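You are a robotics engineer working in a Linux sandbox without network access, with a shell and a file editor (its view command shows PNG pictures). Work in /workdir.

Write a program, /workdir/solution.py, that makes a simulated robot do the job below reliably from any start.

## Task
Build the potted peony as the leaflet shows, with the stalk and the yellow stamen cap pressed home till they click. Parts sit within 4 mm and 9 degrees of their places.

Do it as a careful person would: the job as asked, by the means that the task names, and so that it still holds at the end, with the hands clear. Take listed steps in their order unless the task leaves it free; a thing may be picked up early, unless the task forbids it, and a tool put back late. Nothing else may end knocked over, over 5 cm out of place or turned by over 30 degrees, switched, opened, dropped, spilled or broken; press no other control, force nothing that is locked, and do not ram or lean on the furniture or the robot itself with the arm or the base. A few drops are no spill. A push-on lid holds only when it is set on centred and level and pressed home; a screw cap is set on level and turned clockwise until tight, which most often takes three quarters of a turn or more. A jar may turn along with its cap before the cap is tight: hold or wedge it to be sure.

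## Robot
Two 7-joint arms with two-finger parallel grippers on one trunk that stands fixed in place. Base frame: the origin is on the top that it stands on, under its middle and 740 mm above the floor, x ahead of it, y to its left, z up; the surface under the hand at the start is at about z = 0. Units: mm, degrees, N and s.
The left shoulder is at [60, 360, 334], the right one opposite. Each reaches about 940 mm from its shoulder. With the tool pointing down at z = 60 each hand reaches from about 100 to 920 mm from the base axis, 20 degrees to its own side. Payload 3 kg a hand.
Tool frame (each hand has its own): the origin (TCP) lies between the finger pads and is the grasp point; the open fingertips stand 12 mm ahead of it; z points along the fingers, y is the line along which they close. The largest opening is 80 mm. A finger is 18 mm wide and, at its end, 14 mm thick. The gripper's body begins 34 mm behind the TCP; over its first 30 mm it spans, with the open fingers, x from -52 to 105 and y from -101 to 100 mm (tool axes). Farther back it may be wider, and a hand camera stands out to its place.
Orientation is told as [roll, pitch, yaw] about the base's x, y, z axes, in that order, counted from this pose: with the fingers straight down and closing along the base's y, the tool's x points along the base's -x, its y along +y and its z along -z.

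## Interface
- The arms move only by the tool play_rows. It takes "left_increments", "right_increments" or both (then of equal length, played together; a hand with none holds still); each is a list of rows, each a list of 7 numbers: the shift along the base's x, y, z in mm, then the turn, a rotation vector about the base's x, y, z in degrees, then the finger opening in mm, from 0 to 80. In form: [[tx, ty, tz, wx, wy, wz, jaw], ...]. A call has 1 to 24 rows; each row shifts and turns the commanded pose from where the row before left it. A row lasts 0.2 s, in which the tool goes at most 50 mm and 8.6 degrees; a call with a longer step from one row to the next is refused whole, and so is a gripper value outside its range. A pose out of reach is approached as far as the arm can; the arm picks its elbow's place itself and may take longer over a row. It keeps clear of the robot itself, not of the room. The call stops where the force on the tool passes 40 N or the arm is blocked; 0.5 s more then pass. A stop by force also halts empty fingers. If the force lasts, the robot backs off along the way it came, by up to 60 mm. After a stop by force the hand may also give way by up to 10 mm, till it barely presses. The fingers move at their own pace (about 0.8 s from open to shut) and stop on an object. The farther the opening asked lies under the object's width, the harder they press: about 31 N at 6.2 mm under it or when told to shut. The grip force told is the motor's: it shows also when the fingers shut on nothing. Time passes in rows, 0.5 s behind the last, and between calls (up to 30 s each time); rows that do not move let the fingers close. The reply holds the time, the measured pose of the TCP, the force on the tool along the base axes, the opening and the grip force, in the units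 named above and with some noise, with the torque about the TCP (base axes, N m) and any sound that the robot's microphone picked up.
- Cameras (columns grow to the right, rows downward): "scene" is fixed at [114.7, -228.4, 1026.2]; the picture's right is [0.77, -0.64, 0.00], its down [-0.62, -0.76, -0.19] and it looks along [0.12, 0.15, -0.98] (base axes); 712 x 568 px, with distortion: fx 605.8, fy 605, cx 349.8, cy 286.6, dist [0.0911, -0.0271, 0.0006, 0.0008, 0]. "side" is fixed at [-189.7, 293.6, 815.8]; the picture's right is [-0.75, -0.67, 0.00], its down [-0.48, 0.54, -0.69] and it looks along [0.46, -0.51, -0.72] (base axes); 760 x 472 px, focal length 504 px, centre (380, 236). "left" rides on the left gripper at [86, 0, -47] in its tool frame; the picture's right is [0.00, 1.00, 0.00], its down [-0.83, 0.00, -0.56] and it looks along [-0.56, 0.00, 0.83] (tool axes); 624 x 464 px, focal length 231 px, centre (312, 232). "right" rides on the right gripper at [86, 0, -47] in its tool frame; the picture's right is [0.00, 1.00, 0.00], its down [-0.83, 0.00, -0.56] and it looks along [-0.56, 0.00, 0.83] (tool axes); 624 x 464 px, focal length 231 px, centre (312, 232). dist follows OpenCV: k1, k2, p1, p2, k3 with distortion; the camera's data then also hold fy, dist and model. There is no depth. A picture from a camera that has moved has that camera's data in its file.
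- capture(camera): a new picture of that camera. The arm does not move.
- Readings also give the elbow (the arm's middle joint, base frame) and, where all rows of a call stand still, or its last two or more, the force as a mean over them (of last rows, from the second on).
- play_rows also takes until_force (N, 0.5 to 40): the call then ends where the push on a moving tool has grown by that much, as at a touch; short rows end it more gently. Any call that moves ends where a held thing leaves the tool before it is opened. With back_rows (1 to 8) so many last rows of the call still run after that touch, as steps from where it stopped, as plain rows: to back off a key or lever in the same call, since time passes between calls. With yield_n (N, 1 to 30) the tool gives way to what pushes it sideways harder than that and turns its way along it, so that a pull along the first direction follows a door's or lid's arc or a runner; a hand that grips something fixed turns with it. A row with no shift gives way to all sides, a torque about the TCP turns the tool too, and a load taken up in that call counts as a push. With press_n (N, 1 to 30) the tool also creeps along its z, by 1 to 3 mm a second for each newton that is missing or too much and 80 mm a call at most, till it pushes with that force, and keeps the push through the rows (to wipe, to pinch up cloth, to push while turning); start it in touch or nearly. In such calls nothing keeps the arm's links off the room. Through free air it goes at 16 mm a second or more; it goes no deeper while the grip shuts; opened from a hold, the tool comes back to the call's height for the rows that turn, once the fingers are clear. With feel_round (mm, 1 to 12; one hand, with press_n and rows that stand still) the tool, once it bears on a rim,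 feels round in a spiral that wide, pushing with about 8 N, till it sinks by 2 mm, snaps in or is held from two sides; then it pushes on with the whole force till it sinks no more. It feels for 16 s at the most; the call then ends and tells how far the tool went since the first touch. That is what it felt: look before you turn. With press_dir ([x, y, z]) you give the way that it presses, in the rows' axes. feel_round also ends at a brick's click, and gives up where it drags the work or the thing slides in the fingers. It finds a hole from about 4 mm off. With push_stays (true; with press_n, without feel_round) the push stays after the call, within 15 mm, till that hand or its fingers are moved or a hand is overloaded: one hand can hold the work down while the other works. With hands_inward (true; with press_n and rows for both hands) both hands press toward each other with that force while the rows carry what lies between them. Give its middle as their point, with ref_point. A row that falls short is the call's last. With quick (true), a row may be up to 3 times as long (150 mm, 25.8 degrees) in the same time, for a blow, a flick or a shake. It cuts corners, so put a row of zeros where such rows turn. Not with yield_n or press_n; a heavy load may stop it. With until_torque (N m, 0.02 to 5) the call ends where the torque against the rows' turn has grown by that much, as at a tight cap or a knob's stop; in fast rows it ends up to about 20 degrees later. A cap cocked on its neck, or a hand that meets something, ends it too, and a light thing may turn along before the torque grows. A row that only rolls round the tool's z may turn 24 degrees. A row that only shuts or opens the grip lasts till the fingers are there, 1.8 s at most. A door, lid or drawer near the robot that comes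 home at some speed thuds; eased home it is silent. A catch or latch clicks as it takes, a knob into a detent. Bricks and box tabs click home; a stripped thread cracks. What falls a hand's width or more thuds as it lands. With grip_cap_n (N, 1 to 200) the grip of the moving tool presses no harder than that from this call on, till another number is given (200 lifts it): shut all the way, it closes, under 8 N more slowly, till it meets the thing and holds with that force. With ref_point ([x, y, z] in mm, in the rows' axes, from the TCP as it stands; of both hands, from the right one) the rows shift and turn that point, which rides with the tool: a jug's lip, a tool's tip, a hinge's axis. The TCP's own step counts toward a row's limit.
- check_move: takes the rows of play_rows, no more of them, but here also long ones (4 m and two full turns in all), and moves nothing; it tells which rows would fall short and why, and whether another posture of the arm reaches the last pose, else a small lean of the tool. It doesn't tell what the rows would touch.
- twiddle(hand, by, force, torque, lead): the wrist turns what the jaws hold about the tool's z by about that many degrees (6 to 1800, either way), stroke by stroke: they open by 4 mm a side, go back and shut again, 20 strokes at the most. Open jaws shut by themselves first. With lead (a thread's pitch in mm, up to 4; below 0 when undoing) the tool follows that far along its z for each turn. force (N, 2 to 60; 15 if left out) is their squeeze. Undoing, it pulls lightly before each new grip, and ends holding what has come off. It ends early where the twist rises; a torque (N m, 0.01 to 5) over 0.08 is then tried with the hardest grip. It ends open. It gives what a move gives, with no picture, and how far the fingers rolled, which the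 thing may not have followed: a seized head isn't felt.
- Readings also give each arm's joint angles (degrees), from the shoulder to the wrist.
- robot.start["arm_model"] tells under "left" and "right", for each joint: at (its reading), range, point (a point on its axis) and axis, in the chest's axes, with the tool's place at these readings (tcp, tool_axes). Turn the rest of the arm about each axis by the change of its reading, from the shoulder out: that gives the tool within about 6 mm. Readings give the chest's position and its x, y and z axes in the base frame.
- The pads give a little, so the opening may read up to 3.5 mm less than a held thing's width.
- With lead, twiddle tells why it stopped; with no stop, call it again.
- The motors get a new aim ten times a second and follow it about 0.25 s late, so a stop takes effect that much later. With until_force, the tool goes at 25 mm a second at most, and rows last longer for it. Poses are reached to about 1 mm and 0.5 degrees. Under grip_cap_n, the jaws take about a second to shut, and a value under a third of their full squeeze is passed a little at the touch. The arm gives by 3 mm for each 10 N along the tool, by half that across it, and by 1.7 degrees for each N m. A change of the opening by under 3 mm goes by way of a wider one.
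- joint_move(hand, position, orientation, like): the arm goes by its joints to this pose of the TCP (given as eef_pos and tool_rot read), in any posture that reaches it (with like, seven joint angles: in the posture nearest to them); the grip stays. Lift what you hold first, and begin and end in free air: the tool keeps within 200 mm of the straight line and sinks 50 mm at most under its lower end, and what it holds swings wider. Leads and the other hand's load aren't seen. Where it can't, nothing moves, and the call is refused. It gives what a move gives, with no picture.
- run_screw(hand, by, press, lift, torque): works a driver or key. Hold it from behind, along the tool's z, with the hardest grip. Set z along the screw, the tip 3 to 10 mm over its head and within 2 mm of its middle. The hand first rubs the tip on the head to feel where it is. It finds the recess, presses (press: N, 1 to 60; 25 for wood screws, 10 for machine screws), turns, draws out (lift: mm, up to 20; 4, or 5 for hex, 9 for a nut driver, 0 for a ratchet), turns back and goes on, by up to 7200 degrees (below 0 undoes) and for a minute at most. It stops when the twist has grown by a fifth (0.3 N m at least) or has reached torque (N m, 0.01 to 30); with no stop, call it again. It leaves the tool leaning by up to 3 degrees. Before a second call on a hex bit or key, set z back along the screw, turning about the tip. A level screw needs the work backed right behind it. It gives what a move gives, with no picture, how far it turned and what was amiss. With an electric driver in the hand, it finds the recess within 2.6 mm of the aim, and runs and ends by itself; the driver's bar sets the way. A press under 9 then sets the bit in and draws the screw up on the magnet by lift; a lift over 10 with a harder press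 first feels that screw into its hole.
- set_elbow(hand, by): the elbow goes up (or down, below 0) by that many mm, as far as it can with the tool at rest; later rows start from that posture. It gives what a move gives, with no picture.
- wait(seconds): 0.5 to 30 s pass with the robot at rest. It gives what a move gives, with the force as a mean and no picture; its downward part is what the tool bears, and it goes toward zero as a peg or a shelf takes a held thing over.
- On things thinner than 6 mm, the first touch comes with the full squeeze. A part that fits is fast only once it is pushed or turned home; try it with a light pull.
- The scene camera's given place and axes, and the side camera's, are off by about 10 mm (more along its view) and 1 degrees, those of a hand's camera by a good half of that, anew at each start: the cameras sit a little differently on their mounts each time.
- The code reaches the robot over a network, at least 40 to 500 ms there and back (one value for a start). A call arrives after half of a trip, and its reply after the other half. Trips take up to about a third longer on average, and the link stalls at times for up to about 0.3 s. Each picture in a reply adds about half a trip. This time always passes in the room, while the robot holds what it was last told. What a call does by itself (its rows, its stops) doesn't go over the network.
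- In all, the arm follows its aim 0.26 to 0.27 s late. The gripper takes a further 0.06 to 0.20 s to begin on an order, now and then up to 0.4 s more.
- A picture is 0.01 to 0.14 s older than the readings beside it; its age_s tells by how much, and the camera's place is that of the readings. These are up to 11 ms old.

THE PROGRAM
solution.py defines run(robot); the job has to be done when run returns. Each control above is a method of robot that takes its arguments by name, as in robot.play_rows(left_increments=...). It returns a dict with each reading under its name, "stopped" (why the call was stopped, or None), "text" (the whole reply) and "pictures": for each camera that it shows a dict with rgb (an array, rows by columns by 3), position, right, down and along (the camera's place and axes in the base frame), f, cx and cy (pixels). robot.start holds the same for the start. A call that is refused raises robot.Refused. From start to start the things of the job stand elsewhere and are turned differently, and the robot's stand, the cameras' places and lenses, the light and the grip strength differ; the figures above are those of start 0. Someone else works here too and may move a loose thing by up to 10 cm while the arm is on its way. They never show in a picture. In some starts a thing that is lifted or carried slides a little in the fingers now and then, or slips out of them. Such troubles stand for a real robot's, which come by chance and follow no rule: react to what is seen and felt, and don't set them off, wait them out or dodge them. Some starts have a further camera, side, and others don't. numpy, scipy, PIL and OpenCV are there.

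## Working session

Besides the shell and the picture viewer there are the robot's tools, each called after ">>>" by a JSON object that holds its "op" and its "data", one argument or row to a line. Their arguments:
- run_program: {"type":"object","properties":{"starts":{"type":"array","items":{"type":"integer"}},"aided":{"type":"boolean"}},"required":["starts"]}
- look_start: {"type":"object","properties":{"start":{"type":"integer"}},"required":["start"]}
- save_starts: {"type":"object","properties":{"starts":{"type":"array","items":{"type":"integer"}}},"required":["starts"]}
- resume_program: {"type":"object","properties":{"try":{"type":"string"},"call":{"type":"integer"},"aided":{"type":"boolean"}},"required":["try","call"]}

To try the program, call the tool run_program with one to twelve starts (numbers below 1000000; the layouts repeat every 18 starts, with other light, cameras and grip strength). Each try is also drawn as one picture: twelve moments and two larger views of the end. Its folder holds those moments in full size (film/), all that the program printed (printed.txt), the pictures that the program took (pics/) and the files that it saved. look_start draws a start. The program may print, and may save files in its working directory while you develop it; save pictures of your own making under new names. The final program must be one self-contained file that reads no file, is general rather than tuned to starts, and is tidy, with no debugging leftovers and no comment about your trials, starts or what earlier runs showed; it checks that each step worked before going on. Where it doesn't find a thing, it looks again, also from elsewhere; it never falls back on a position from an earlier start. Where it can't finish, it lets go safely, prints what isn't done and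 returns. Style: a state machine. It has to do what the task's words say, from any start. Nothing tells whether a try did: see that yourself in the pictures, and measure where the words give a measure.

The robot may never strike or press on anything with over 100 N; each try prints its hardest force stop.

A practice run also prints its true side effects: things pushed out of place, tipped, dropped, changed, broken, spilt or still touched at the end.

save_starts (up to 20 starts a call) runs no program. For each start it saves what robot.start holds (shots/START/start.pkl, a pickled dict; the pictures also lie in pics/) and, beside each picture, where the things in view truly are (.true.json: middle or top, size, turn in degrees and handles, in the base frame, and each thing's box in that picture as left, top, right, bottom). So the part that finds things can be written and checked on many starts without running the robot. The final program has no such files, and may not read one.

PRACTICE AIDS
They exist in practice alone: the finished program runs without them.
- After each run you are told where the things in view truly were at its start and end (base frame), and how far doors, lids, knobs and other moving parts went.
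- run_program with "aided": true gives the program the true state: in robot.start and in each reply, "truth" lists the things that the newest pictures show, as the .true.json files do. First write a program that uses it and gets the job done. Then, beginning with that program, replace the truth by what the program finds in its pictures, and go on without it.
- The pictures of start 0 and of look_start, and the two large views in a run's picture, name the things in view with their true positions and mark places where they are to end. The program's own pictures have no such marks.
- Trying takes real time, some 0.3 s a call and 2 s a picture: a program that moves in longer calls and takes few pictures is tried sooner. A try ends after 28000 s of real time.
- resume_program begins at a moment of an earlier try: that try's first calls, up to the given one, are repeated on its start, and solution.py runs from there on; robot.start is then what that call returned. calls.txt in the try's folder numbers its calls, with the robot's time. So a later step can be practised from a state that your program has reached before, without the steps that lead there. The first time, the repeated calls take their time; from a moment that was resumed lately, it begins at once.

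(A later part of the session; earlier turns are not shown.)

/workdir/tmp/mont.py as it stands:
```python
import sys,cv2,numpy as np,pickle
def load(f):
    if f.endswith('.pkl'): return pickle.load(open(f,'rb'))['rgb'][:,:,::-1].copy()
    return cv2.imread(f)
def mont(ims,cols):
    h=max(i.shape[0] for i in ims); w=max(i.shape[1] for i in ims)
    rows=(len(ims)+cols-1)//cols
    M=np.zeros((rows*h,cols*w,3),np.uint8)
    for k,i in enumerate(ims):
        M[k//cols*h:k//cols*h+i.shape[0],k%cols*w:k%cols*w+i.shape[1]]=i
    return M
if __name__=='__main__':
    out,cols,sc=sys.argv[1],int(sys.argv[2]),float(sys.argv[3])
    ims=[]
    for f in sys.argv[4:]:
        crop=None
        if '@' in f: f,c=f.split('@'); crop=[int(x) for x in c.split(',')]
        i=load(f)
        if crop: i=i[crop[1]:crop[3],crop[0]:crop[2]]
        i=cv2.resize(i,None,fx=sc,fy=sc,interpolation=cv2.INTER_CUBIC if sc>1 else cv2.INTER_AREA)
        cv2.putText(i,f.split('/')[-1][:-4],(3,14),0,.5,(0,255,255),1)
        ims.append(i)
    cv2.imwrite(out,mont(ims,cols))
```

```bash
cd /workdir; R=$(ls -d runs/* | tail -1); cut -c1-150 $R/printed.txt; python3 tmp/mont.py tmp/a.png 4 1.5 $(for n in ll_a ll_b ca_a ca_b lr_a lr_b mr_a mr_b sr_a sr_b; do echo $R/$n.pkl@160,140,480,420; done)
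```

```text
mat yaw 90 op 17 dx 0 pitch 0 tip above foot 0.9 off [0.4 0. ] F [-0.6, -0.7, 0.7] stop
mat yaw 90 op 17 dx 0 pitch 30 tip above foot 5.5 off [-0.5  0. ] F [-0.2, 0.4, 0.0] stop
ll yaw 90 op 17 dx 0 pitch 0 tip above foot 13.4 off [-0.4  0.8] F [0.1, -0.4, 0.9] stop
ll yaw 90 op 20 dx 0 pitch 0 tip above foot 14.1 off [0.6 0.6] F [0.4, -0.2, 0.4] stop
ll yaw 90 op 17 dx 4 pitch 0 tip above foot 12.9 off [ 0.2 -2.9] F [0.3, 0.1, -0.3] stop
ll yaw 90 op 17 dx 7 pitch 0 tip above foot 12.0 off [-0.3 -6.7] F [0.1, -0.4, 0.5] stop
ll yaw 90 op 17 dx -4 pitch 0 tip above foot 14.3 off [0.4 5.3] F [0.6, 0.7, 0.4] stop
ll yaw 105 op 17 dx 0 pitch 0 tip above foot 13.2 off [-0.2  0.5] F [0.6, 0.6, -0.2] stop
ll yaw 120 op 17 dx 0 pitch 0 tip above foot 10.3 off [ 0.1 -0.4] F [0.5, 0.3, 0.6] stop
ll yaw 90 op 17 dx 0 pitch 20 tip above foot 16.3 off [0.6 0.3] F [0.3, 0.8, 0.8] stop
ll yaw 90 op 17 dx 0 pitch -20 tip above foot 11.1 off [ 0.6 -0.5] F [-0.4, -0.8, 0.3] stop
ll yaw 90 op 17 dx 5 pitch -20 tip above foot 9.5 off [-0.2 -5.4] F [-0.5, -0.6, 0.0] stop
ll yaw 90 op 17 dx -5 pitch 20 tip above foot 17.3 off [0.6 4.9] F [0.0, 0.1, 0.5] stop
ca yaw -41 op 19 dx 0 pitch 0 tip above foot 13.5 off [-0.4 -0.6] F [-0.1, -0.3, 1.1] stop
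ca yaw -41 op 22 dx 0 pitch 0 tip above foot 13.4 off [0.1 0.2] F [0.2, 0.0, 1.3] stop
ca yaw -41 op 19 dx 4 pitch 0 tip above foot 14.6 off [-2.1  2.6] F [-0.3, -0.2, -0.4] stop
ca yaw -41 op 19 dx -4 pitch 0 tip above foot 14.6 off [ 3.5 -3.4] F [-0.7, 0.5, 0.0] stop
ca yaw -59 op 19 dx 0 pitch 0 tip above foot 14.9 off [-0.9  0.2] F [-0.3, 0.8, -0.2] stop
ca yaw -41 op 19 dx 0 pitch 20 tip above foot 16.3 off [ 1.1 -0.7] F [0.1, 0.2, 1.7] stop
ca yaw -41 op 19 dx -5 pitch 20 tip above foot 15.3 off [ 3.8 -4. ] F [-0.1, -1.1, 0.4] stop
lr yaw -55 op 17 dx 0 pitch 0 tip above foot 16.0 off [-0.4  0. ] F [0.2, 0.2, 0.1] stop
lr yaw -55 op 22 dx 0 pitch 0 tip above foot 17.7 off [0.7 0.1] F [-0.7, -0.8, 0.8] stop
lr yaw -33 op 17 dx 0 pitch 0 tip above foot 15.7 off [-0.1  0.4] F [0.7, -0.4, 0.6] stop
mr yaw -60 op 17 dx 0 pitch 0 tip above foot 22.0 off [-0.7  0.2] F [0.1, -0.4, -0.1] stop
mr yaw -60 op 22 dx 0 pitch 0 tip above foot 24.7 off [-0.3 -0. ] F [0.1, 0.6, 0.0] stop
mr yaw -38 op 17 dx 0 pitch 0 tip above foot 21.3 off [-0.1  0.1] F [0.2, 1.0, 0.4] stop
sr yaw 90 op 17 dx 0 pitch 0 tip above foot 26.8 off [1.3 0. ] F [1.1, -0.1, 0.2] stop
sr yaw 90 op 22 dx 0 pitch 0 tip above foot 26.7 off [0.3 0.5] F [0.4, -0.4, 0.7] stop
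sr yaw 112 op 17 dx 0 pitch 0 tip above foot 26.7 off [0.5 0.4] F [0.1, -0.4, 0.6] stop
```

```bash
cd /workdir && ls dev runs tmp | head -100 && cat dev/base.py dev/kin.py dev/cam.py dev/calib.py
```

```text
dev:
base.py
calib.py
cam.py
kin.py
ortho.py
x1.py
x2.py
x3.py
x4.py
x5.py
x5a.py
x6.py
x7.py

runs:
002_start0
003_start0
004_start17
005_start17
006_start17
007_start17
008_start17

tmp:
a.png
b.png
c.png
mont.py
o.py
ov.py
ov0.png
ov1.png
ov2.png
import numpy as np, cv2, pickle
from scipy.spatial.transform import Rotation as Rot
R0=np.diag([-1.,1.,-1.])
def rpy2R(r): return Rot.from_euler('xyz',r,degrees=True).as_matrix()@R0
def R2rpy(R): return Rot.from_matrix(R@R0.T).as_euler('xyz',degrees=True)
class Bot:
    def __init__(s,robot):
        s.r=robot; s.last=robot.start; s.jaw={'left':80.,'right':80.}; s.n=0
    def pose(s,h): return np.array(s.last[h+'_eef_pos'],float), rpy2R(s.last[h+'_tool_rot'])
    def rows(s,h,rows,**k):
        s.last=s.r.play_rows(**{h+'_increments':[[float(x) for x in r] for r in rows]},**k); return s.last
    def go(s,h,p=None,R=None,jaw=None,v=40,**k):
        p0,Q=s.pose(h)
        if jaw is not None: s.jaw[h]=jaw
        d=np.zeros(3) if p is None else np.array(p,float)-p0
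        w=np.zeros(3) if R is None else Rot.from_matrix(R@Q.T).as_rotvec(degrees=True)
        n=max(1,int(np.ceil(max(np.linalg.norm(d)/v,np.linalg.norm(w)/8))))
        rows=[[*(d/n),*(w/n),s.jaw[h]]]*n
        for i in range(0,n,24):
            o=s.rows(h,rows[i:i+24],**k)
            if o['stopped']: print('STOP',o['stopped']); break
        return o
    def cap(s,c,name=None):
        o=s.r.capture(camera=c); p=o['pictures'][c]
        p=dict(p); p['read']={k:v for k,v in s.last.items() if k not in('pictures',)}; p['truth']=o.get('truth'); p['own']={k:v for k,v in o.items() if k not in('pictures','truth')}
        if name:
            pickle.dump(p,open(name+'.pkl','wb'))
        return p
def jm(b,A,h,p,R,ref=None):
    Q=A[h].ik(np.array(p,float),R,1.0)
    if not len(Q): print('no ik',h,p); return
    ps,_=A[h].frames(Q)
    q0=np.array(b.last[h+'_joint angles'])
    marg=np.minimum(Q-A[h].lim[:,0],A[h].lim[:,1]-Q).min(1)
    cost=-ps[:,4,2]/3+np.abs(Q-q0).sum(1)/10+np.maximum(0,20-marg)*3+np.maximum(0,-430-ps[:,4,1])
    q=Q[np.argmin(cost)]
    try:
        t0=b.last['time']
        b.last=b.r.joint_move(hand=h,position=[float(x) for x in p],orientation=[float(x) for x in R2rpy(R)],like=[float(x) for x in q])
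        if b.last['stopped']: print('jm stop',b.last['stopped'])
        return True
    except b.r.Refused as e: print('REFUSED',h,p,e)
def lookat(c,t,up):
    a=np.array(t,float)-c; a/=np.linalg.norm(a)
    d=np.array(up,float); d=d-a*(a@d); d/=np.linalg.norm(d)
    r=np.cross(d,a)
    C=np.array([r,d,a]).T
    T=np.array([[0,1,0],[-.8275,0,-.5614],[-.5614,0,.8275]]).T
    R=Rot.from_matrix(C@T.T).as_matrix()
    return np.array(c)-R@[86,0,-47],R
def tr(b,name,cam='scene',k=0,nm=None):
    p=b.cap(cam,nm)
    t=[t for t in p['truth'] if t['name']==name]
    print('truth',name,[(x['centre'],x['yaw'],x['tilt']) for x in t])
    return np.array(t[k]['centre']) if t else None
def show(b,h,tag=''):
    o=b.last
    extra={k:str(v)[:70] for k,v in o.items() if not(k.startswith('stopped in') or k.startswith('left') or k.startswith('right') or k.startswith('chest') or k in('text','truth','pictures','time'))and v is not None}
    print(tag,o['time'],o[h+'_eef_pos'],o[h+'_tool_rot'],'F',o[h+'_force'],'T',o[h+'_ft_torque'],'open',o[h+'_opening'],o[h+'_finger_force'],extra)
def grip(b,h,w,**k):
    b.jaw[h]=w; b.rows(h,[[0]*6+[w]],**k); show(b,h,'grip')
import numpy as np
from scipy.spatial.transform import Rotation as Rot
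DH = [(0, 333, 0), (0, 0, -90), (0, 316, 90), (82.5, 0, 90), (-82.5, 384, -90), (0, 0, 90), (88, 0, 90)]
TOOL_LENGTH = 207.0
SIGN = {'left': np.array([-1, 1, -1, -1, -1, -1, -1]), 'right': np.array([1, 1, 1, -1, 1, -1, 1])}
OFFSET = np.array([0, 0, 0, 0, 0, 180, 45.0])

def rz(a):
    a=np.asarray(a,float); c,s=np.cos(a),np.sin(a); M=np.zeros(a.shape+(3,3)); M[...,0,0]=c; M[...,1,1]=c; M[...,0,1]=-s; M[...,1,0]=s; M[...,2,2]=1; return M
def rx(a):
    c,s=np.cos(a),np.sin(a); return np.array([[1,0,0],[0,c,-s],[0,s,c]])
class Arm:
    def __init__(s,hand,start):
        m=start['arm_model'][hand]
        s.sign=SIGN[hand]; s.lim=np.array(m['range'],float)
        s.shoulder=np.array(m['point'][0])+start['chest position']
        s.base=s.shoulder-[0,0,333]
    def frames(s,q):
        q=np.radians(np.atleast_2d(q)*s.sign+OFFSET); n=len(q)
        R=np.tile(np.eye(3),(n,1,1)); p=np.tile(s.base,(n,1)); Rs=[R]; ps=[p]
        for i,(a,d,al) in enumerate(DH):
            p=p+R[:,:,0]*a; R=R@rx(np.radians(al)); p=p+R[:,:,2]*d; R=R@rz(q[:,i]); Rs.append(R); ps.append(p)
        ps.append(p+R[:,:,2]*TOOL_LENGTH); Rs.append(R@rz(np.radians(135.)))
        return np.stack(ps,1),np.stack(Rs,1)
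    def ik(s,p,R,step=3.0,q7=None):
        if q7 is None: q7=np.arange(-160,160.1,step)
        q7=np.radians(q7)
        R6=R@rz(np.radians(-135.))@rz(-q7)@rx(np.radians(-90))
        v=s.shoulder-(p-TOOL_LENGTH*R[:,2]-88*R6[:,:,0])
        A,B=np.hypot(82.5,316),np.hypot(82.5,384)
        c=(A*A+B*B-(v*v).sum(1))/(2*A*B)
        q4=np.arccos(np.clip(c,-1,1))-np.pi-np.arctan(82.5/316)-np.arctan(82.5/384)
        ux=-82.5*np.cos(q4)-316*np.sin(q4)+82.5; uy=82.5*np.sin(q4)-316*np.cos(q4)-384
        u6=np.einsum('nij,ni->nj',R6,v)
        s5=u6[:,2]/ux; ok=(np.abs(c)<1)&(np.abs(s5)<1)
        out=[]
        for q5 in (np.arcsin(np.clip(s5,-1,1)),np.pi-np.arcsin(np.clip(s5,-1,1))):
            q6=np.arctan2(uy,ux*np.cos(q5))-np.arctan2(u6[:,1],u6[:,0])
            R3=R6@rz(-q6)@rx(-np.pi/2)@rz(-q5)@rx(np.pi/2)@rz(-q4)@rx(-np.pi/2)
            q2=np.arccos(np.clip(R3[:,2,2],-1,1)); q1=np.arctan2(R3[:,1,2],R3[:,0,2]); q3=np.arctan2(R3[:,2,1],-R3[:,2,0])
            for b in ((q1,q2,q3),(q1+np.pi,-q2,q3+np.pi)):
                out.append(np.stack([*b,q4,q5,q6,q7],1)[ok])
        q=(np.degrees(np.concatenate(out))-OFFSET)*s.sign
        mid=s.lim.mean(1); q=(q-mid+180)%360-180+mid
        return q[((q>s.lim[:,0]+3)&(q<s.lim[:,1]-3)).all(1)]
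import numpy as np,pickle,cv2
def L(f): return pickle.load(open(f,'rb'))
def ray(p,uv):
    uv=np.array(uv,float).reshape(-1,2)
    if 'dist' in p:
        K=np.array([[p['f'],0,p['cx']],[0,p['fy'],p['cy']],[0,0,1]])
        n=cv2.undistortPoints(uv[:,None],K,np.array(p['dist']))[:,0]
    else: n=(uv-[p['cx'],p['cy']])/p['f']
    return n[:,:1]*p['right']+n[:,1:]*p['down']+p['along']
def onz(p,uv,z):
    d=ray(p,uv); return p['position']+d*((z-p['position'][2])/d[:,2:])
def onax(p,uv,k,z):
    d=ray(p,uv); return p['position']+d*((z-p['position'][k])/d[:,k:k+1])
def tri(obs):
    A=np.zeros((3,3)); b=np.zeros(3)
    for p,uv in obs:
        d=ray(p,uv)[0]; d/=np.linalg.norm(d); M=np.eye(3)-np.outer(d,d); A+=M; b+=M@p['position']
    return np.linalg.solve(A,b)
def proj(p,X):
    X=np.array(X,float).reshape(-1,3)-p['position']
    c=np.stack([X@p['right'],X@p['down'],X@p['along']],1)
    if 'dist' in p:
        K=np.array([[p['f'],0,p['cx']],[0,p['fy'],p['cy']],[0,0,1]])
        return cv2.projectPoints(c,np.zeros(3),np.zeros(3),K,np.array(p['dist']))[0][:,0]
    return c[:,:2]/c[:,2:]*p['f']+[p['cx'],p['cy']]
import numpy as np,cv2,itertools,glob,time
from scipy.spatial.transform import Rotation as Rot
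from scipy.optimize import least_squares
from cam import *
def axes(p):
    return Rot.from_matrix(np.array([p['right'],p['down'],p['along']]).T).as_matrix()
def feats(p):
    g=cv2.cvtColor(p['rgb'],cv2.COLOR_RGB2GRAY)
    m=np.full(g.shape,255,np.uint8)
    k,d=cv2.SIFT_create(1500,contrastThreshold=0.02,enable_precise_upscale=True).detectAndCompute(g,m)
    return np.array([x.pt for x in k]),d
def matches(ps,F):
    out=[]
    for i,j in itertools.combinations(range(len(ps)),2):
        m=cv2.BFMatcher().knnMatch(F[i][1],F[j][1],k=2)
        for a,b in m:
            if a.distance<0.7*b.distance and np.linalg.norm(F[i][0][a.queryIdx]-F[j][0][a.trainIdx])>4: out.append((i,j,a.queryIdx,a.trainIdx))
    return np.array(out)
def calibrate(ps,free=(),verbose=True):
    F=[feats(p) for p in ps]; M=matches(ps,F)
    C=np.array([p['position'] for p in ps]); R=np.array([axes(p) for p in ps])
    a=np.array([F[i][0][k] for i,j,k,l in M]); b=np.array([F[j][0][l] for i,j,k,l in M])
    f=ps[0]['f']; c=np.array([ps[0]['cx'],ps[0]['cy']])
    I,J=M[:,0],M[:,1]
    def res(x):
        Q=R@Rot.from_rotvec(x[3:6]/100).as_matrix(); P=C+R@x[:3]
        ff=f+(x[6] if len(x)>6 else 0); k1=x[7]/100 if len(x)>7 else 0
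        def n(u):
            v=(u-c+0.5)/ff; v=v*(1+k1*(v*v).sum(1,keepdims=True)); return np.c_[v,np.ones(len(u))]
        da=np.einsum('nij,nj->ni',Q[I],n(a)); db=np.einsum('nij,nj->ni',Q[J],n(b))
        t=P[J]-P[I]
        ea=np.einsum('nji,nj->ni',Q[I],np.cross(t,db)); eb=np.einsum('nji,nj->ni',Q[J],np.cross(t,da))
        return f*(np.cross(t,da)*db).sum(1)/np.sqrt((ea[:,:2]**2).sum(1)+(eb[:,:2]**2).sum(1))
    x=np.zeros(6+len(free))
    for s in (3,1,.3):
        r=least_squares(res,x,loss='cauchy',f_scale=s); x=r.x
    e=res(x); ok=np.abs(e)<1
    Jm=r.jac; sd=np.sqrt(np.diag(np.linalg.inv(Jm.T@Jm)))*e[ok].std()
    if verbose: print(len(e),ok.sum(),'rms %.2f'%e[ok].std(),'x',np.round(x,2),'sd',np.round(sd,2))
    return x
def fix(p,x):
    p=dict(p); R=axes(p); p['position']=p['position']+R@x[:3]; Q=R@Rot.from_rotvec(x[3:6]/100).as_matrix()
    p['right'],p['down'],p['along']=Q.T; p['cx']=p['cx']-.5; p['cy']=p['cy']-.5
    return p
if __name__=='__main__':
    np.set_printoptions(suppress=True,linewidth=200)
    from base import rpy2R
    R='runs/006_start17/'
    for h,vs in(('left',('ll','sl','ca')),('right',('lr','mr','cp'))):
        ps=[L(R+f'cal_{h}_{i}.pkl') for i in range(6)]; vs=[L(R+f'v_{n}_{i}.pkl') for n in vs for i in range(3)]
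        t=time.time(); calibrate(ps); print(time.time()-t)
        calibrate(vs); calibrate(ps+vs); calibrate(ps+vs,(1,2))
        for p in ps:
            o=p['own']
            if h+'_eef_pos' not in o: o=p['read']
            Rm=rpy2R(o[h+'_tool_rot']); print(list(p['own'])[:5],p['position']-o[h+'_eef_pos']-Rm@[85.5,0,-47], (Rm.T@axes(p))[:,2])
```

View /workdir/tmp/a.png

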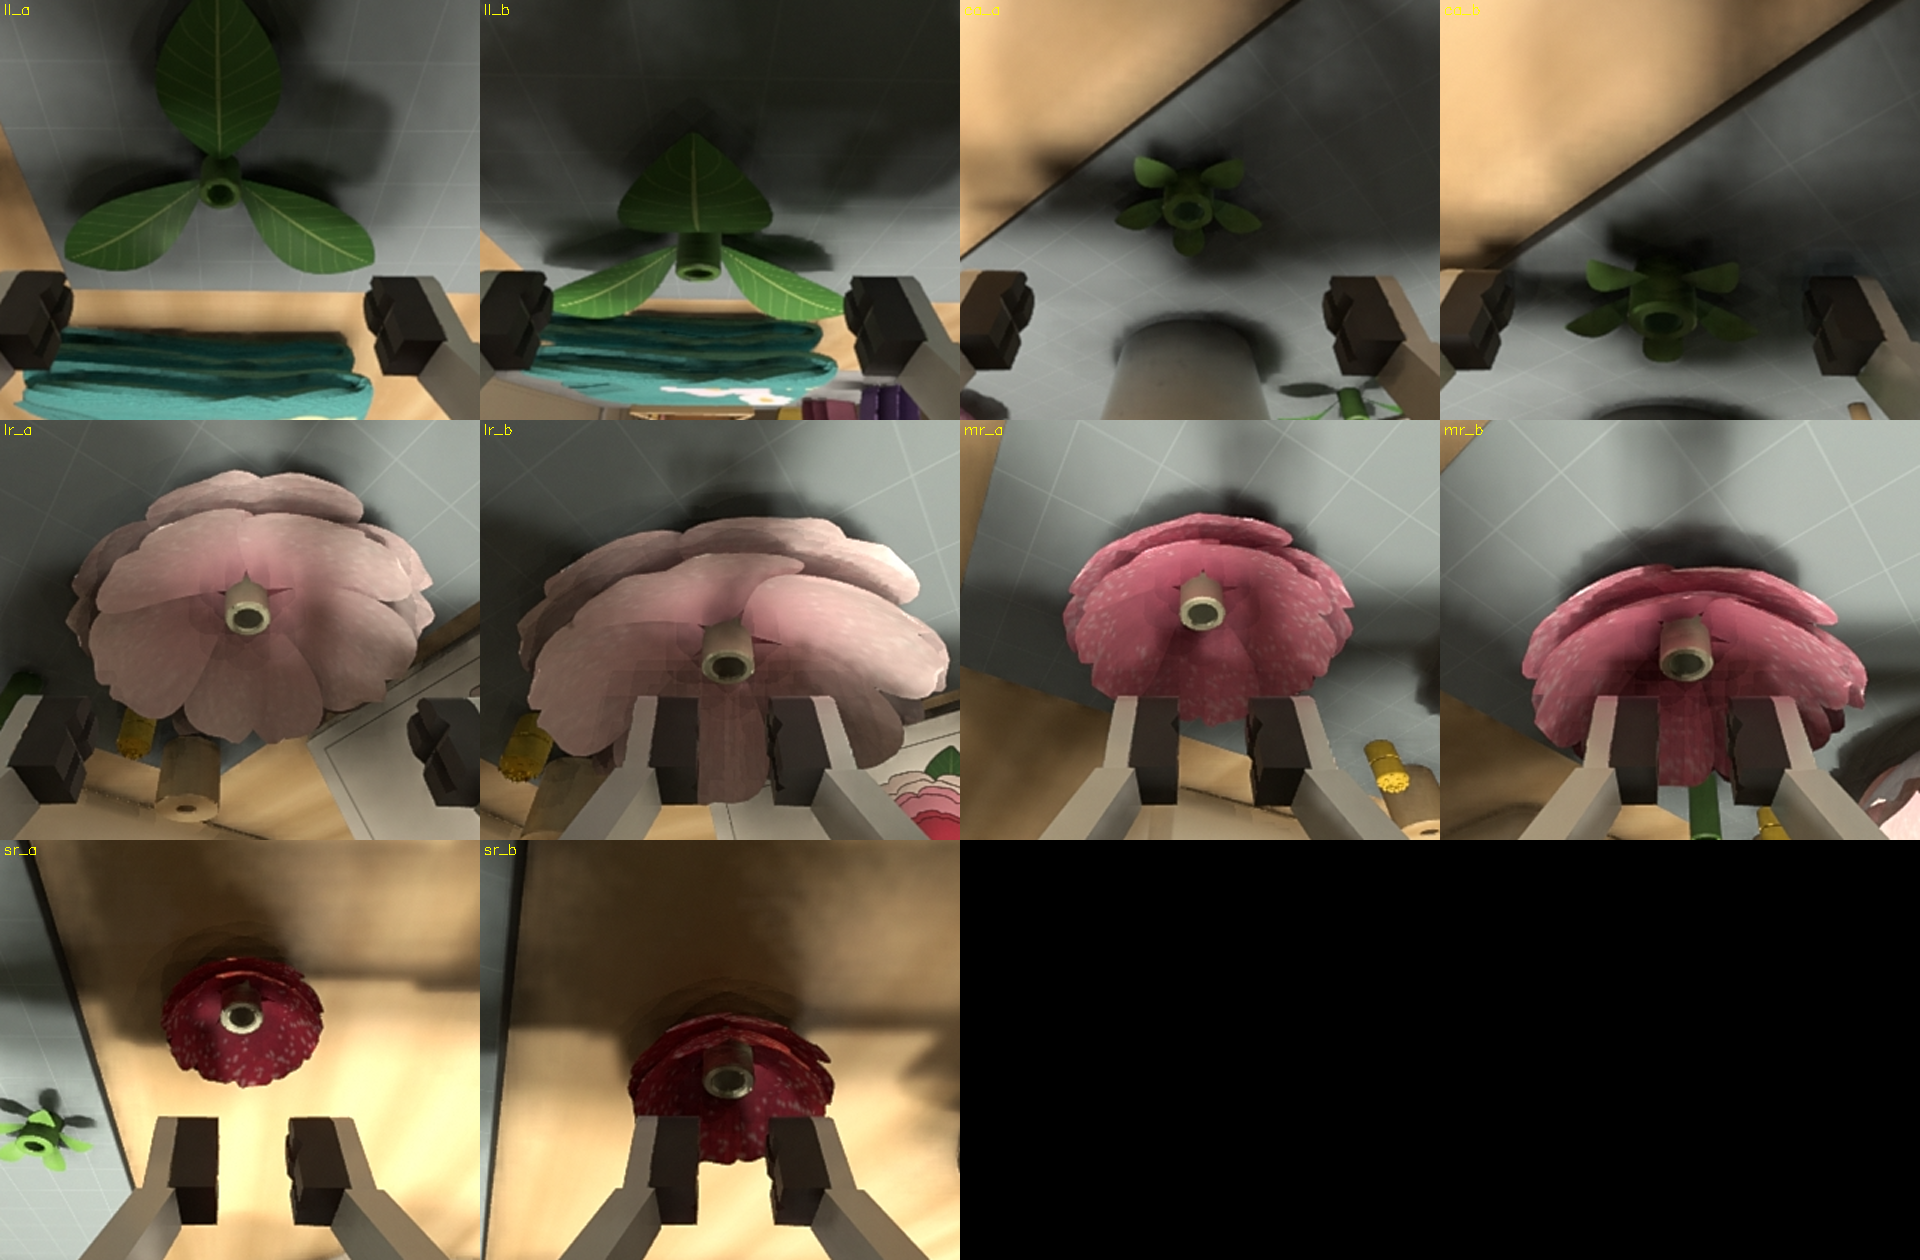

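```bash
cd /workdir && cat dev/x6.py dev/x7.py dev/ortho.py; cat tmp/mont.py; ls runs/008_start17 runs/002_start0; cat runs/008_start17/printed.txt | head -80
```

```text
def fine(b,h,p,R=None):
    for i in range(3):
        if np.linalg.norm(b.pose(h)[0]-p)<0.35: break
        b.go(h,p,R)
def TR(z,x):
    z=np.array(z,float); x=np.array(x,float); return np.array([x,np.cross(z,x),z]).T
BIAS={'left':np.array([.85,.3,-.5]),'right':np.array([-.25,.7,.2])}
park={'left':[400,400,380],'right':[400,-350,380]}
def do(b,A,h,name,p,yaw,top,op,depth,rel,tag,tyaw=0):
    tip=np.array([345.3,0,254])
    o='left' if h=='right' else 'right'; sg=1 if h=='left' else -1
    R=rpy2R([0,0,yaw]); p=np.array(p)+BIAS[h]
    b.jaw[h]=op
    jm(b,A,h,[p[0],p[1],330],R)
    b.go(h,[p[0],p[1],top+60]); b.rows(h,[[0]*6+[op]]); b.cap(h,tag+'_0')
    fine(b,h,[p[0],p[1],top+16])
    b.rows(h,[[0,0,-1,0,0,0,op]]*depth,until_force=2); show(b,h,tag+' down')
    if b.last['stopped']: b.rows(h,[[0,0,2,0,0,0,op]]); show(b,h,'back')
    zg=b.pose(h)[0][2]
    b.cap(h,tag+'_2')
    grip(b,h,0); b.cap(h,tag+'_3')
    b.go(h,[p[0],p[1],330],v=25); show(b,h,'lifted')
    jm(b,A,h,[420,sg*160,350],rpy2R([0,0,0])); b.cap(h,tag+'_4')
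    jm(b,A,h,[430,sg*60,380],TR([0,-sg,0],[0,0,-1]))
    jm(b,A,o,*lookat([430,sg*40,500],[430,sg*40,0],[0,-sg,0]))
    c=tr(b,name,o,nm=tag+'_5a',k=0); show(b,h,'held')
    jm(b,A,o,*lookat([430,-sg*50,480],[430,sg*40,380],[0,-sg,0])); b.cap(o,tag+'_5b')
    jm(b,A,o,*lookat([345,-sg*260,260],[345,0,230],[0,0,1]))
    jm(b,A,h,[345,sg*60,350],rpy2R([0,0,tyaw]))
    t=tr(b,'flower stalk',o)+BIAS[h]
    z0=tip[2]+zg-(p[2])+6
    b.go(h,[t[0],t[1],z0+10]); fine(b,h,[t[0],t[1],z0]); b.cap(h,tag+'_6')
    b.rows(h,[[0,0,-2,0,0,0,0]]*rel,until_force=4); show(b,h,tag+' thread')
    b.cap(o,tag+'_8')
    grip(b,h,op); b.rows(h,[[0]*6+[op]]*2); show(b,h,'rel')
    b.go(h,[t[0],t[1],330]); tr(b,name,o,nm=tag+'_9')
    b.go(o,b.pose(o)[0]+[0,-sg*60,80])
    jm(b,A,o,park[o],rpy2R([0,0,0])); jm(b,A,h,park[h],rpy2R([0,0,0]))
def run(robot):
    b=Bot(robot); d=pickle.load(open('/workdir/shots/17/start.pkl','rb')) if 'arm_model' not in robot.start else robot.start
    A={h:Arm(h,d) for h in('left','right')}
    do(b,A,'left','large leaf spray',[429.7,195.6,8],90,24,24,20,20,'ll')
    do(b,A,'right','stem sleeve',[386,-241,8],90,33,24,20,20,'s1')
    do(b,A,'left','calyx',[248.5,80.3,8],-40,22,24,20,20,'ca')
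def fine(b,h,p,R=None):
    for i in range(3):
        if np.linalg.norm(b.pose(h)[0]-p)<0.35: break
        b.go(h,p,R)
def TR(z,x):
    z=np.array(z,float); x=np.array(x,float); return np.array([x,np.cross(z,x),z]).T
BIAS={'left':np.array([.85,.3,-.5]),'right':np.array([-.25,.7,.2])}
park={'left':[400,400,380],'right':[400,-350,380]}

def probe(b,h,p,yaw,op,dx,z0,pitch=0,n=14,tag=''):
    Rz=Rot.from_euler('z',yaw,degrees=True).as_matrix()
    R=Rz@Rot.from_euler('y',pitch,degrees=True).as_matrix()@R0
    c=np.array(p,float)+BIAS[h]+(Rz@R0)[:,0]*dx
    def at(z): return np.array([c[0],c[1],z+BIAS[h][2]])-R[:,2]*12
    b.go(h,at(z0+4),R,jaw=op); b.go(h,at(z0),R)
    b.rows(h,[[0,0,-1,0,0,0,op]]*n,until_force=2)
    q,Q=b.pose(h); t=q+Q[:,2]*12-BIAS[h]
    print(tag,'yaw',yaw,'op',op,'dx',dx,'pitch',pitch,'tip above foot %.1f'%(t[2]-p[2]),'off',np.round(t[:2]-p[:2],1),'F',b.last[h+'_force'],'stop' if b.last['stopped'] else '')
    b.go(h,at(z0+4),R)
def run(robot):
    b=Bot(robot); d=pickle.load(open('/workdir/shots/17/start.pkl','rb')) if 'arm_model' not in robot.start else robot.start
    A={h:Arm(h,d) for h in('left','right')}
    h='left'
    jm(b,A,h,[340,190,330],rpy2R([0,0,90])); b.go(h,[340,190,60])
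    probe(b,h,[340,190,8],90,17,0,14,tag='mat')
    probe(b,h,[340,190,8],90,17,0,18,30,tag='mat')
    b.go(h,[430,195,70])
    p=[429.7,195.6,8]
    for yaw,op,dx,pt in ((90,17,0,0),(90,20,0,0),(90,17,4,0),(90,17,7,0),(90,17,-4,0),(105,17,0,0),(120,17,0,0),(90,17,0,20),(90,17,0,-20),(90,17,5,-20),(90,17,-5,20)):
        probe(b,h,p,yaw,op,dx,28,pt,tag='ll')
    b.go(h,[430,195,70],rpy2R([0,0,90]),jaw=80); b.cap(h,'ll_a')
    b.go(h,[430,175,45],rpy2R([0,-15,90])); b.cap(h,'ll_b')
    b.go(h,[430,195,330],rpy2R([0,0,90]))
    p=[248.5,80.3,8]
    jm(b,A,h,[248,80,330],rpy2R([0,0,-41])); b.go(h,[248,80,60])
    for yaw,op,dx,pt in ((-41,19,0,0),(-41,22,0,0),(-41,19,4,0),(-41,19,-4,0),(-59,19,0,0),(-41,19,0,20),(-41,19,-5,20)):
        probe(b,h,p,yaw,op,dx,26,pt,tag='ca')
    b.go(h,[248,80,60],rpy2R([0,0,-41]),jaw=80); b.cap(h,'ca_a')
    b.go(h,[248,80,25]); b.cap(h,'ca_b')
    b.go(h,[248,80,330])
    jm(b,A,h,park[h],rpy2R([0,0,0]))
    h='right'
    for tag,p,yaw in(('lr',[435.5,-140,8],-55),('mr',[298,-185,8],-60),('sr',[155,8,0],90)):
        jm(b,A,h,[p[0],p[1],330],rpy2R([0,0,yaw])); b.go(h,[p[0],p[1],70]); b.cap(h,tag+'_a')
        for dy,op,dx,pt in ((0,17,0,0),(0,22,0,0),(22,17,0,0)):
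            probe(b,h,p,yaw+dy,op,dx,p[2]+26,pt,n=20,tag=tag)
        b.cap(h,tag+'_b')
        b.go(h,[p[0],p[1],330])
from calib import *
import sys; sys.path.insert(0,'tmp')
from mont import mont
X17={'left':np.array([2.48,-2.22,4.11,-.03,-.29,-1.33]),'right':np.array([-5.66,-.16,10.46,.25,-.69,-.3])}
def ortho(p,c,half=40,ppm=5,U=(0,-1,0),V=(-1,0,0),grid=10):
    n=int(2*half*ppm); g=(np.arange(n)-(n-1)/2)/ppm
    X=np.array(c,float)+g[None,:,None]*np.array(U,float)+g[:,None,None]*np.array(V,float)
    uv=proj(p,X.reshape(-1,3)).reshape(n,n,2).astype(np.float32)
    im=cv2.remap(p['rgb'][:,:,::-1],uv[...,0],uv[...,1],cv2.INTER_CUBIC)
    if grid:
        for a in np.arange(-(half//grid)*grid,half+1,grid):
            for b in np.arange(-(half//grid)*grid,half+1,grid):
                x,y=int(round((a+half)*ppm)),int(round((b+half)*ppm))
                cv2.circle(im,(x,y),2 if a or b else 3,(255,255,0) if a or b else (0,0,255),-1)
    return im
import sys,cv2,numpy as np,pickle
def load(f):
    if f.endswith('.pkl'): return pickle.load(open(f,'rb'))['rgb'][:,:,::-1].copy()
    return cv2.imread(f)
def mont(ims,cols):
    h=max(i.shape[0] for i in ims); w=max(i.shape[1] for i in ims)
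    rows=(len(ims)+cols-1)//cols
    M=np.zeros((rows*h,cols*w,3),np.uint8)
    for k,i in enumerate(ims):
        M[k//cols*h:k//cols*h+i.shape[0],k%cols*w:k%cols*w+i.shape[1]]=i
    return M
if __name__=='__main__':
    out,cols,sc=sys.argv[1],int(sys.argv[2]),float(sys.argv[3])
    ims=[]
    for f in sys.argv[4:]:
        crop=None
        if '@' in f: f,c=f.split('@'); crop=[int(x) for x in c.split(',')]
        i=load(f)
        if crop: i=i[crop[1]:crop[3],crop[0]:crop[2]]
        i=cv2.resize(i,None,fx=sc,fy=sc,interpolation=cv2.INTER_CUBIC if sc>1 else cv2.INTER_AREA)
        cv2.putText(i,f.split('/')[-1][:-4],(3,14),0,.5,(0,255,255),1)
        ims.append(i)
    cv2.imwrite(out,mont(ims,cols))
runs/002_start0:
calls.txt
film
film.png
leaf_150_-180.pkl
leaf_150_-90.pkl
leaf_150_0.pkl
leaf_150_90.pkl
leaf_230_-180.pkl
leaf_230_-90.pkl
leaf_230_0.pkl
leaf_230_90.pkl
leaf_80_-180.pkl
leaf_80_-90.pkl
leaf_80_0.pkl
leaf_80_90.pkl
leaf_all.pkl
pics
printed.txt
solution.py

runs/008_start17:
ca_a.pkl
ca_b.pkl
calls.txt
film
film.png
ll_a.pkl
ll_b.pkl
lr_a.pkl
lr_b.pkl
mr_a.pkl
mr_b.pkl
pics
printed.txt
solution.py
sr_a.pkl
sr_b.pkl
mat yaw 90 op 17 dx 0 pitch 0 tip above foot 0.9 off [0.4 0. ] F [-0.6, -0.7, 0.7] stop
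mat yaw 90 op 17 dx 0 pitch 30 tip above foot 5.5 off [-0.5  0. ] F [-0.2, 0.4, 0.0] stop
ll yaw 90 op 17 dx 0 pitch 0 tip above foot 13.4 off [-0.4  0.8] F [0.1, -0.4, 0.9] stop
ll yaw 90 op 20 dx 0 pitch 0 tip above foot 14.1 off [0.6 0.6] F [0.4, -0.2, 0.4] stop
ll yaw 90 op 17 dx 4 pitch 0 tip above foot 12.9 off [ 0.2 -2.9] F [0.3, 0.1, -0.3] stop
ll yaw 90 op 17 dx 7 pitch 0 tip above foot 12.0 off [-0.3 -6.7] F [0.1, -0.4, 0.5] stop
ll yaw 90 op 17 dx -4 pitch 0 tip above foot 14.3 off [0.4 5.3] F [0.6, 0.7, 0.4] stop
ll yaw 105 op 17 dx 0 pitch 0 tip above foot 13.2 off [-0.2  0.5] F [0.6, 0.6, -0.2] stop
ll yaw 120 op 17 dx 0 pitch 0 tip above foot 10.3 off [ 0.1 -0.4] F [0.5, 0.3, 0.6] stop
ll yaw 90 op 17 dx 0 pitch 20 tip above foot 16.3 off [0.6 0.3] F [0.3, 0.8, 0.8] stop
ll yaw 90 op 17 dx 0 pitch -20 tip above foot 11.1 off [ 0.6 -0.5] F [-0.4, -0.8, 0.3] stop
ll yaw 90 op 17 dx 5 pitch -20 tip above foot 9.5 off [-0.2 -5.4] F [-0.5, -0.6, 0.0] stop
ll yaw 90 op 17 dx -5 pitch 20 tip above foot 17.3 off [0.6 4.9] F [0.0, 0.1, 0.5] stop
ca yaw -41 op 19 dx 0 pitch 0 tip above foot 13.5 off [-0.4 -0.6] F [-0.1, -0.3, 1.1] stop
ca yaw -41 op 22 dx 0 pitch 0 tip above foot 13.4 off [0.1 0.2] F [0.2, 0.0, 1.3] stop
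ca yaw -41 op 19 dx 4 pitch 0 tip above foot 14.6 off [-2.1  2.6] F [-0.3, -0.2, -0.4] stop
ca yaw -41 op 19 dx -4 pitch 0 tip above foot 14.6 off [ 3.5 -3.4] F [-0.7, 0.5, 0.0] stop
ca yaw -59 op 19 dx 0 pitch 0 tip above foot 14.9 off [-0.9  0.2] F [-0.3, 0.8, -0.2] stop
ca yaw -41 op 19 dx 0 pitch 20 tip above foot 16.3 off [ 1.1 -0.7] F [0.1, 0.2, 1.7] stop
ca yaw -41 op 19 dx -5 pitch 20 tip above foot 15.3 off [ 3.8 -4. ] F [-0.1, -1.1, 0.4] stop
lr yaw -55 op 17 dx 0 pitch 0 tip above foot 16.0 off [-0.4  0. ] F [0.2, 0.2, 0.1] stop
lr yaw -55 op 22 dx 0 pitch 0 tip above foot 17.7 off [0.7 0.1] F [-0.7, -0.8, 0.8] stop
lr yaw -33 op 17 dx 0 pitch 0 tip above foot 15.7 off [-0.1  0.4] F [0.7, -0.4, 0.6] stop
mr yaw -60 op 17 dx 0 pitch 0 tip above foot 22.0 off [-0.7  0.2] F [0.1, -0.4, -0.1] stop
mr yaw -60 op 22 dx 0 pitch 0 tip above foot 24.7 off [-0.3 -0. ] F [0.1, 0.6, 0.0] stop
mr yaw -38 op 17 dx 0 pitch 0 tip above foot 21.3 off [-0.1  0.1] F [0.2, 1.0, 0.4] stop
sr yaw 90 op 17 dx 0 pitch 0 tip above foot 26.8 off [1.3 0. ] F [1.1, -0.1, 0.2] stop
sr yaw 90 op 22 dx 0 pitch 0 tip above foot 26.7 off [0.3 0.5] F [0.4, -0.4, 0.7] stop
sr yaw 112 op 17 dx 0 pitch 0 tip above foot 26.7 off [0.5 0.4] F [0.1, -0.4, 0.6] stop
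```

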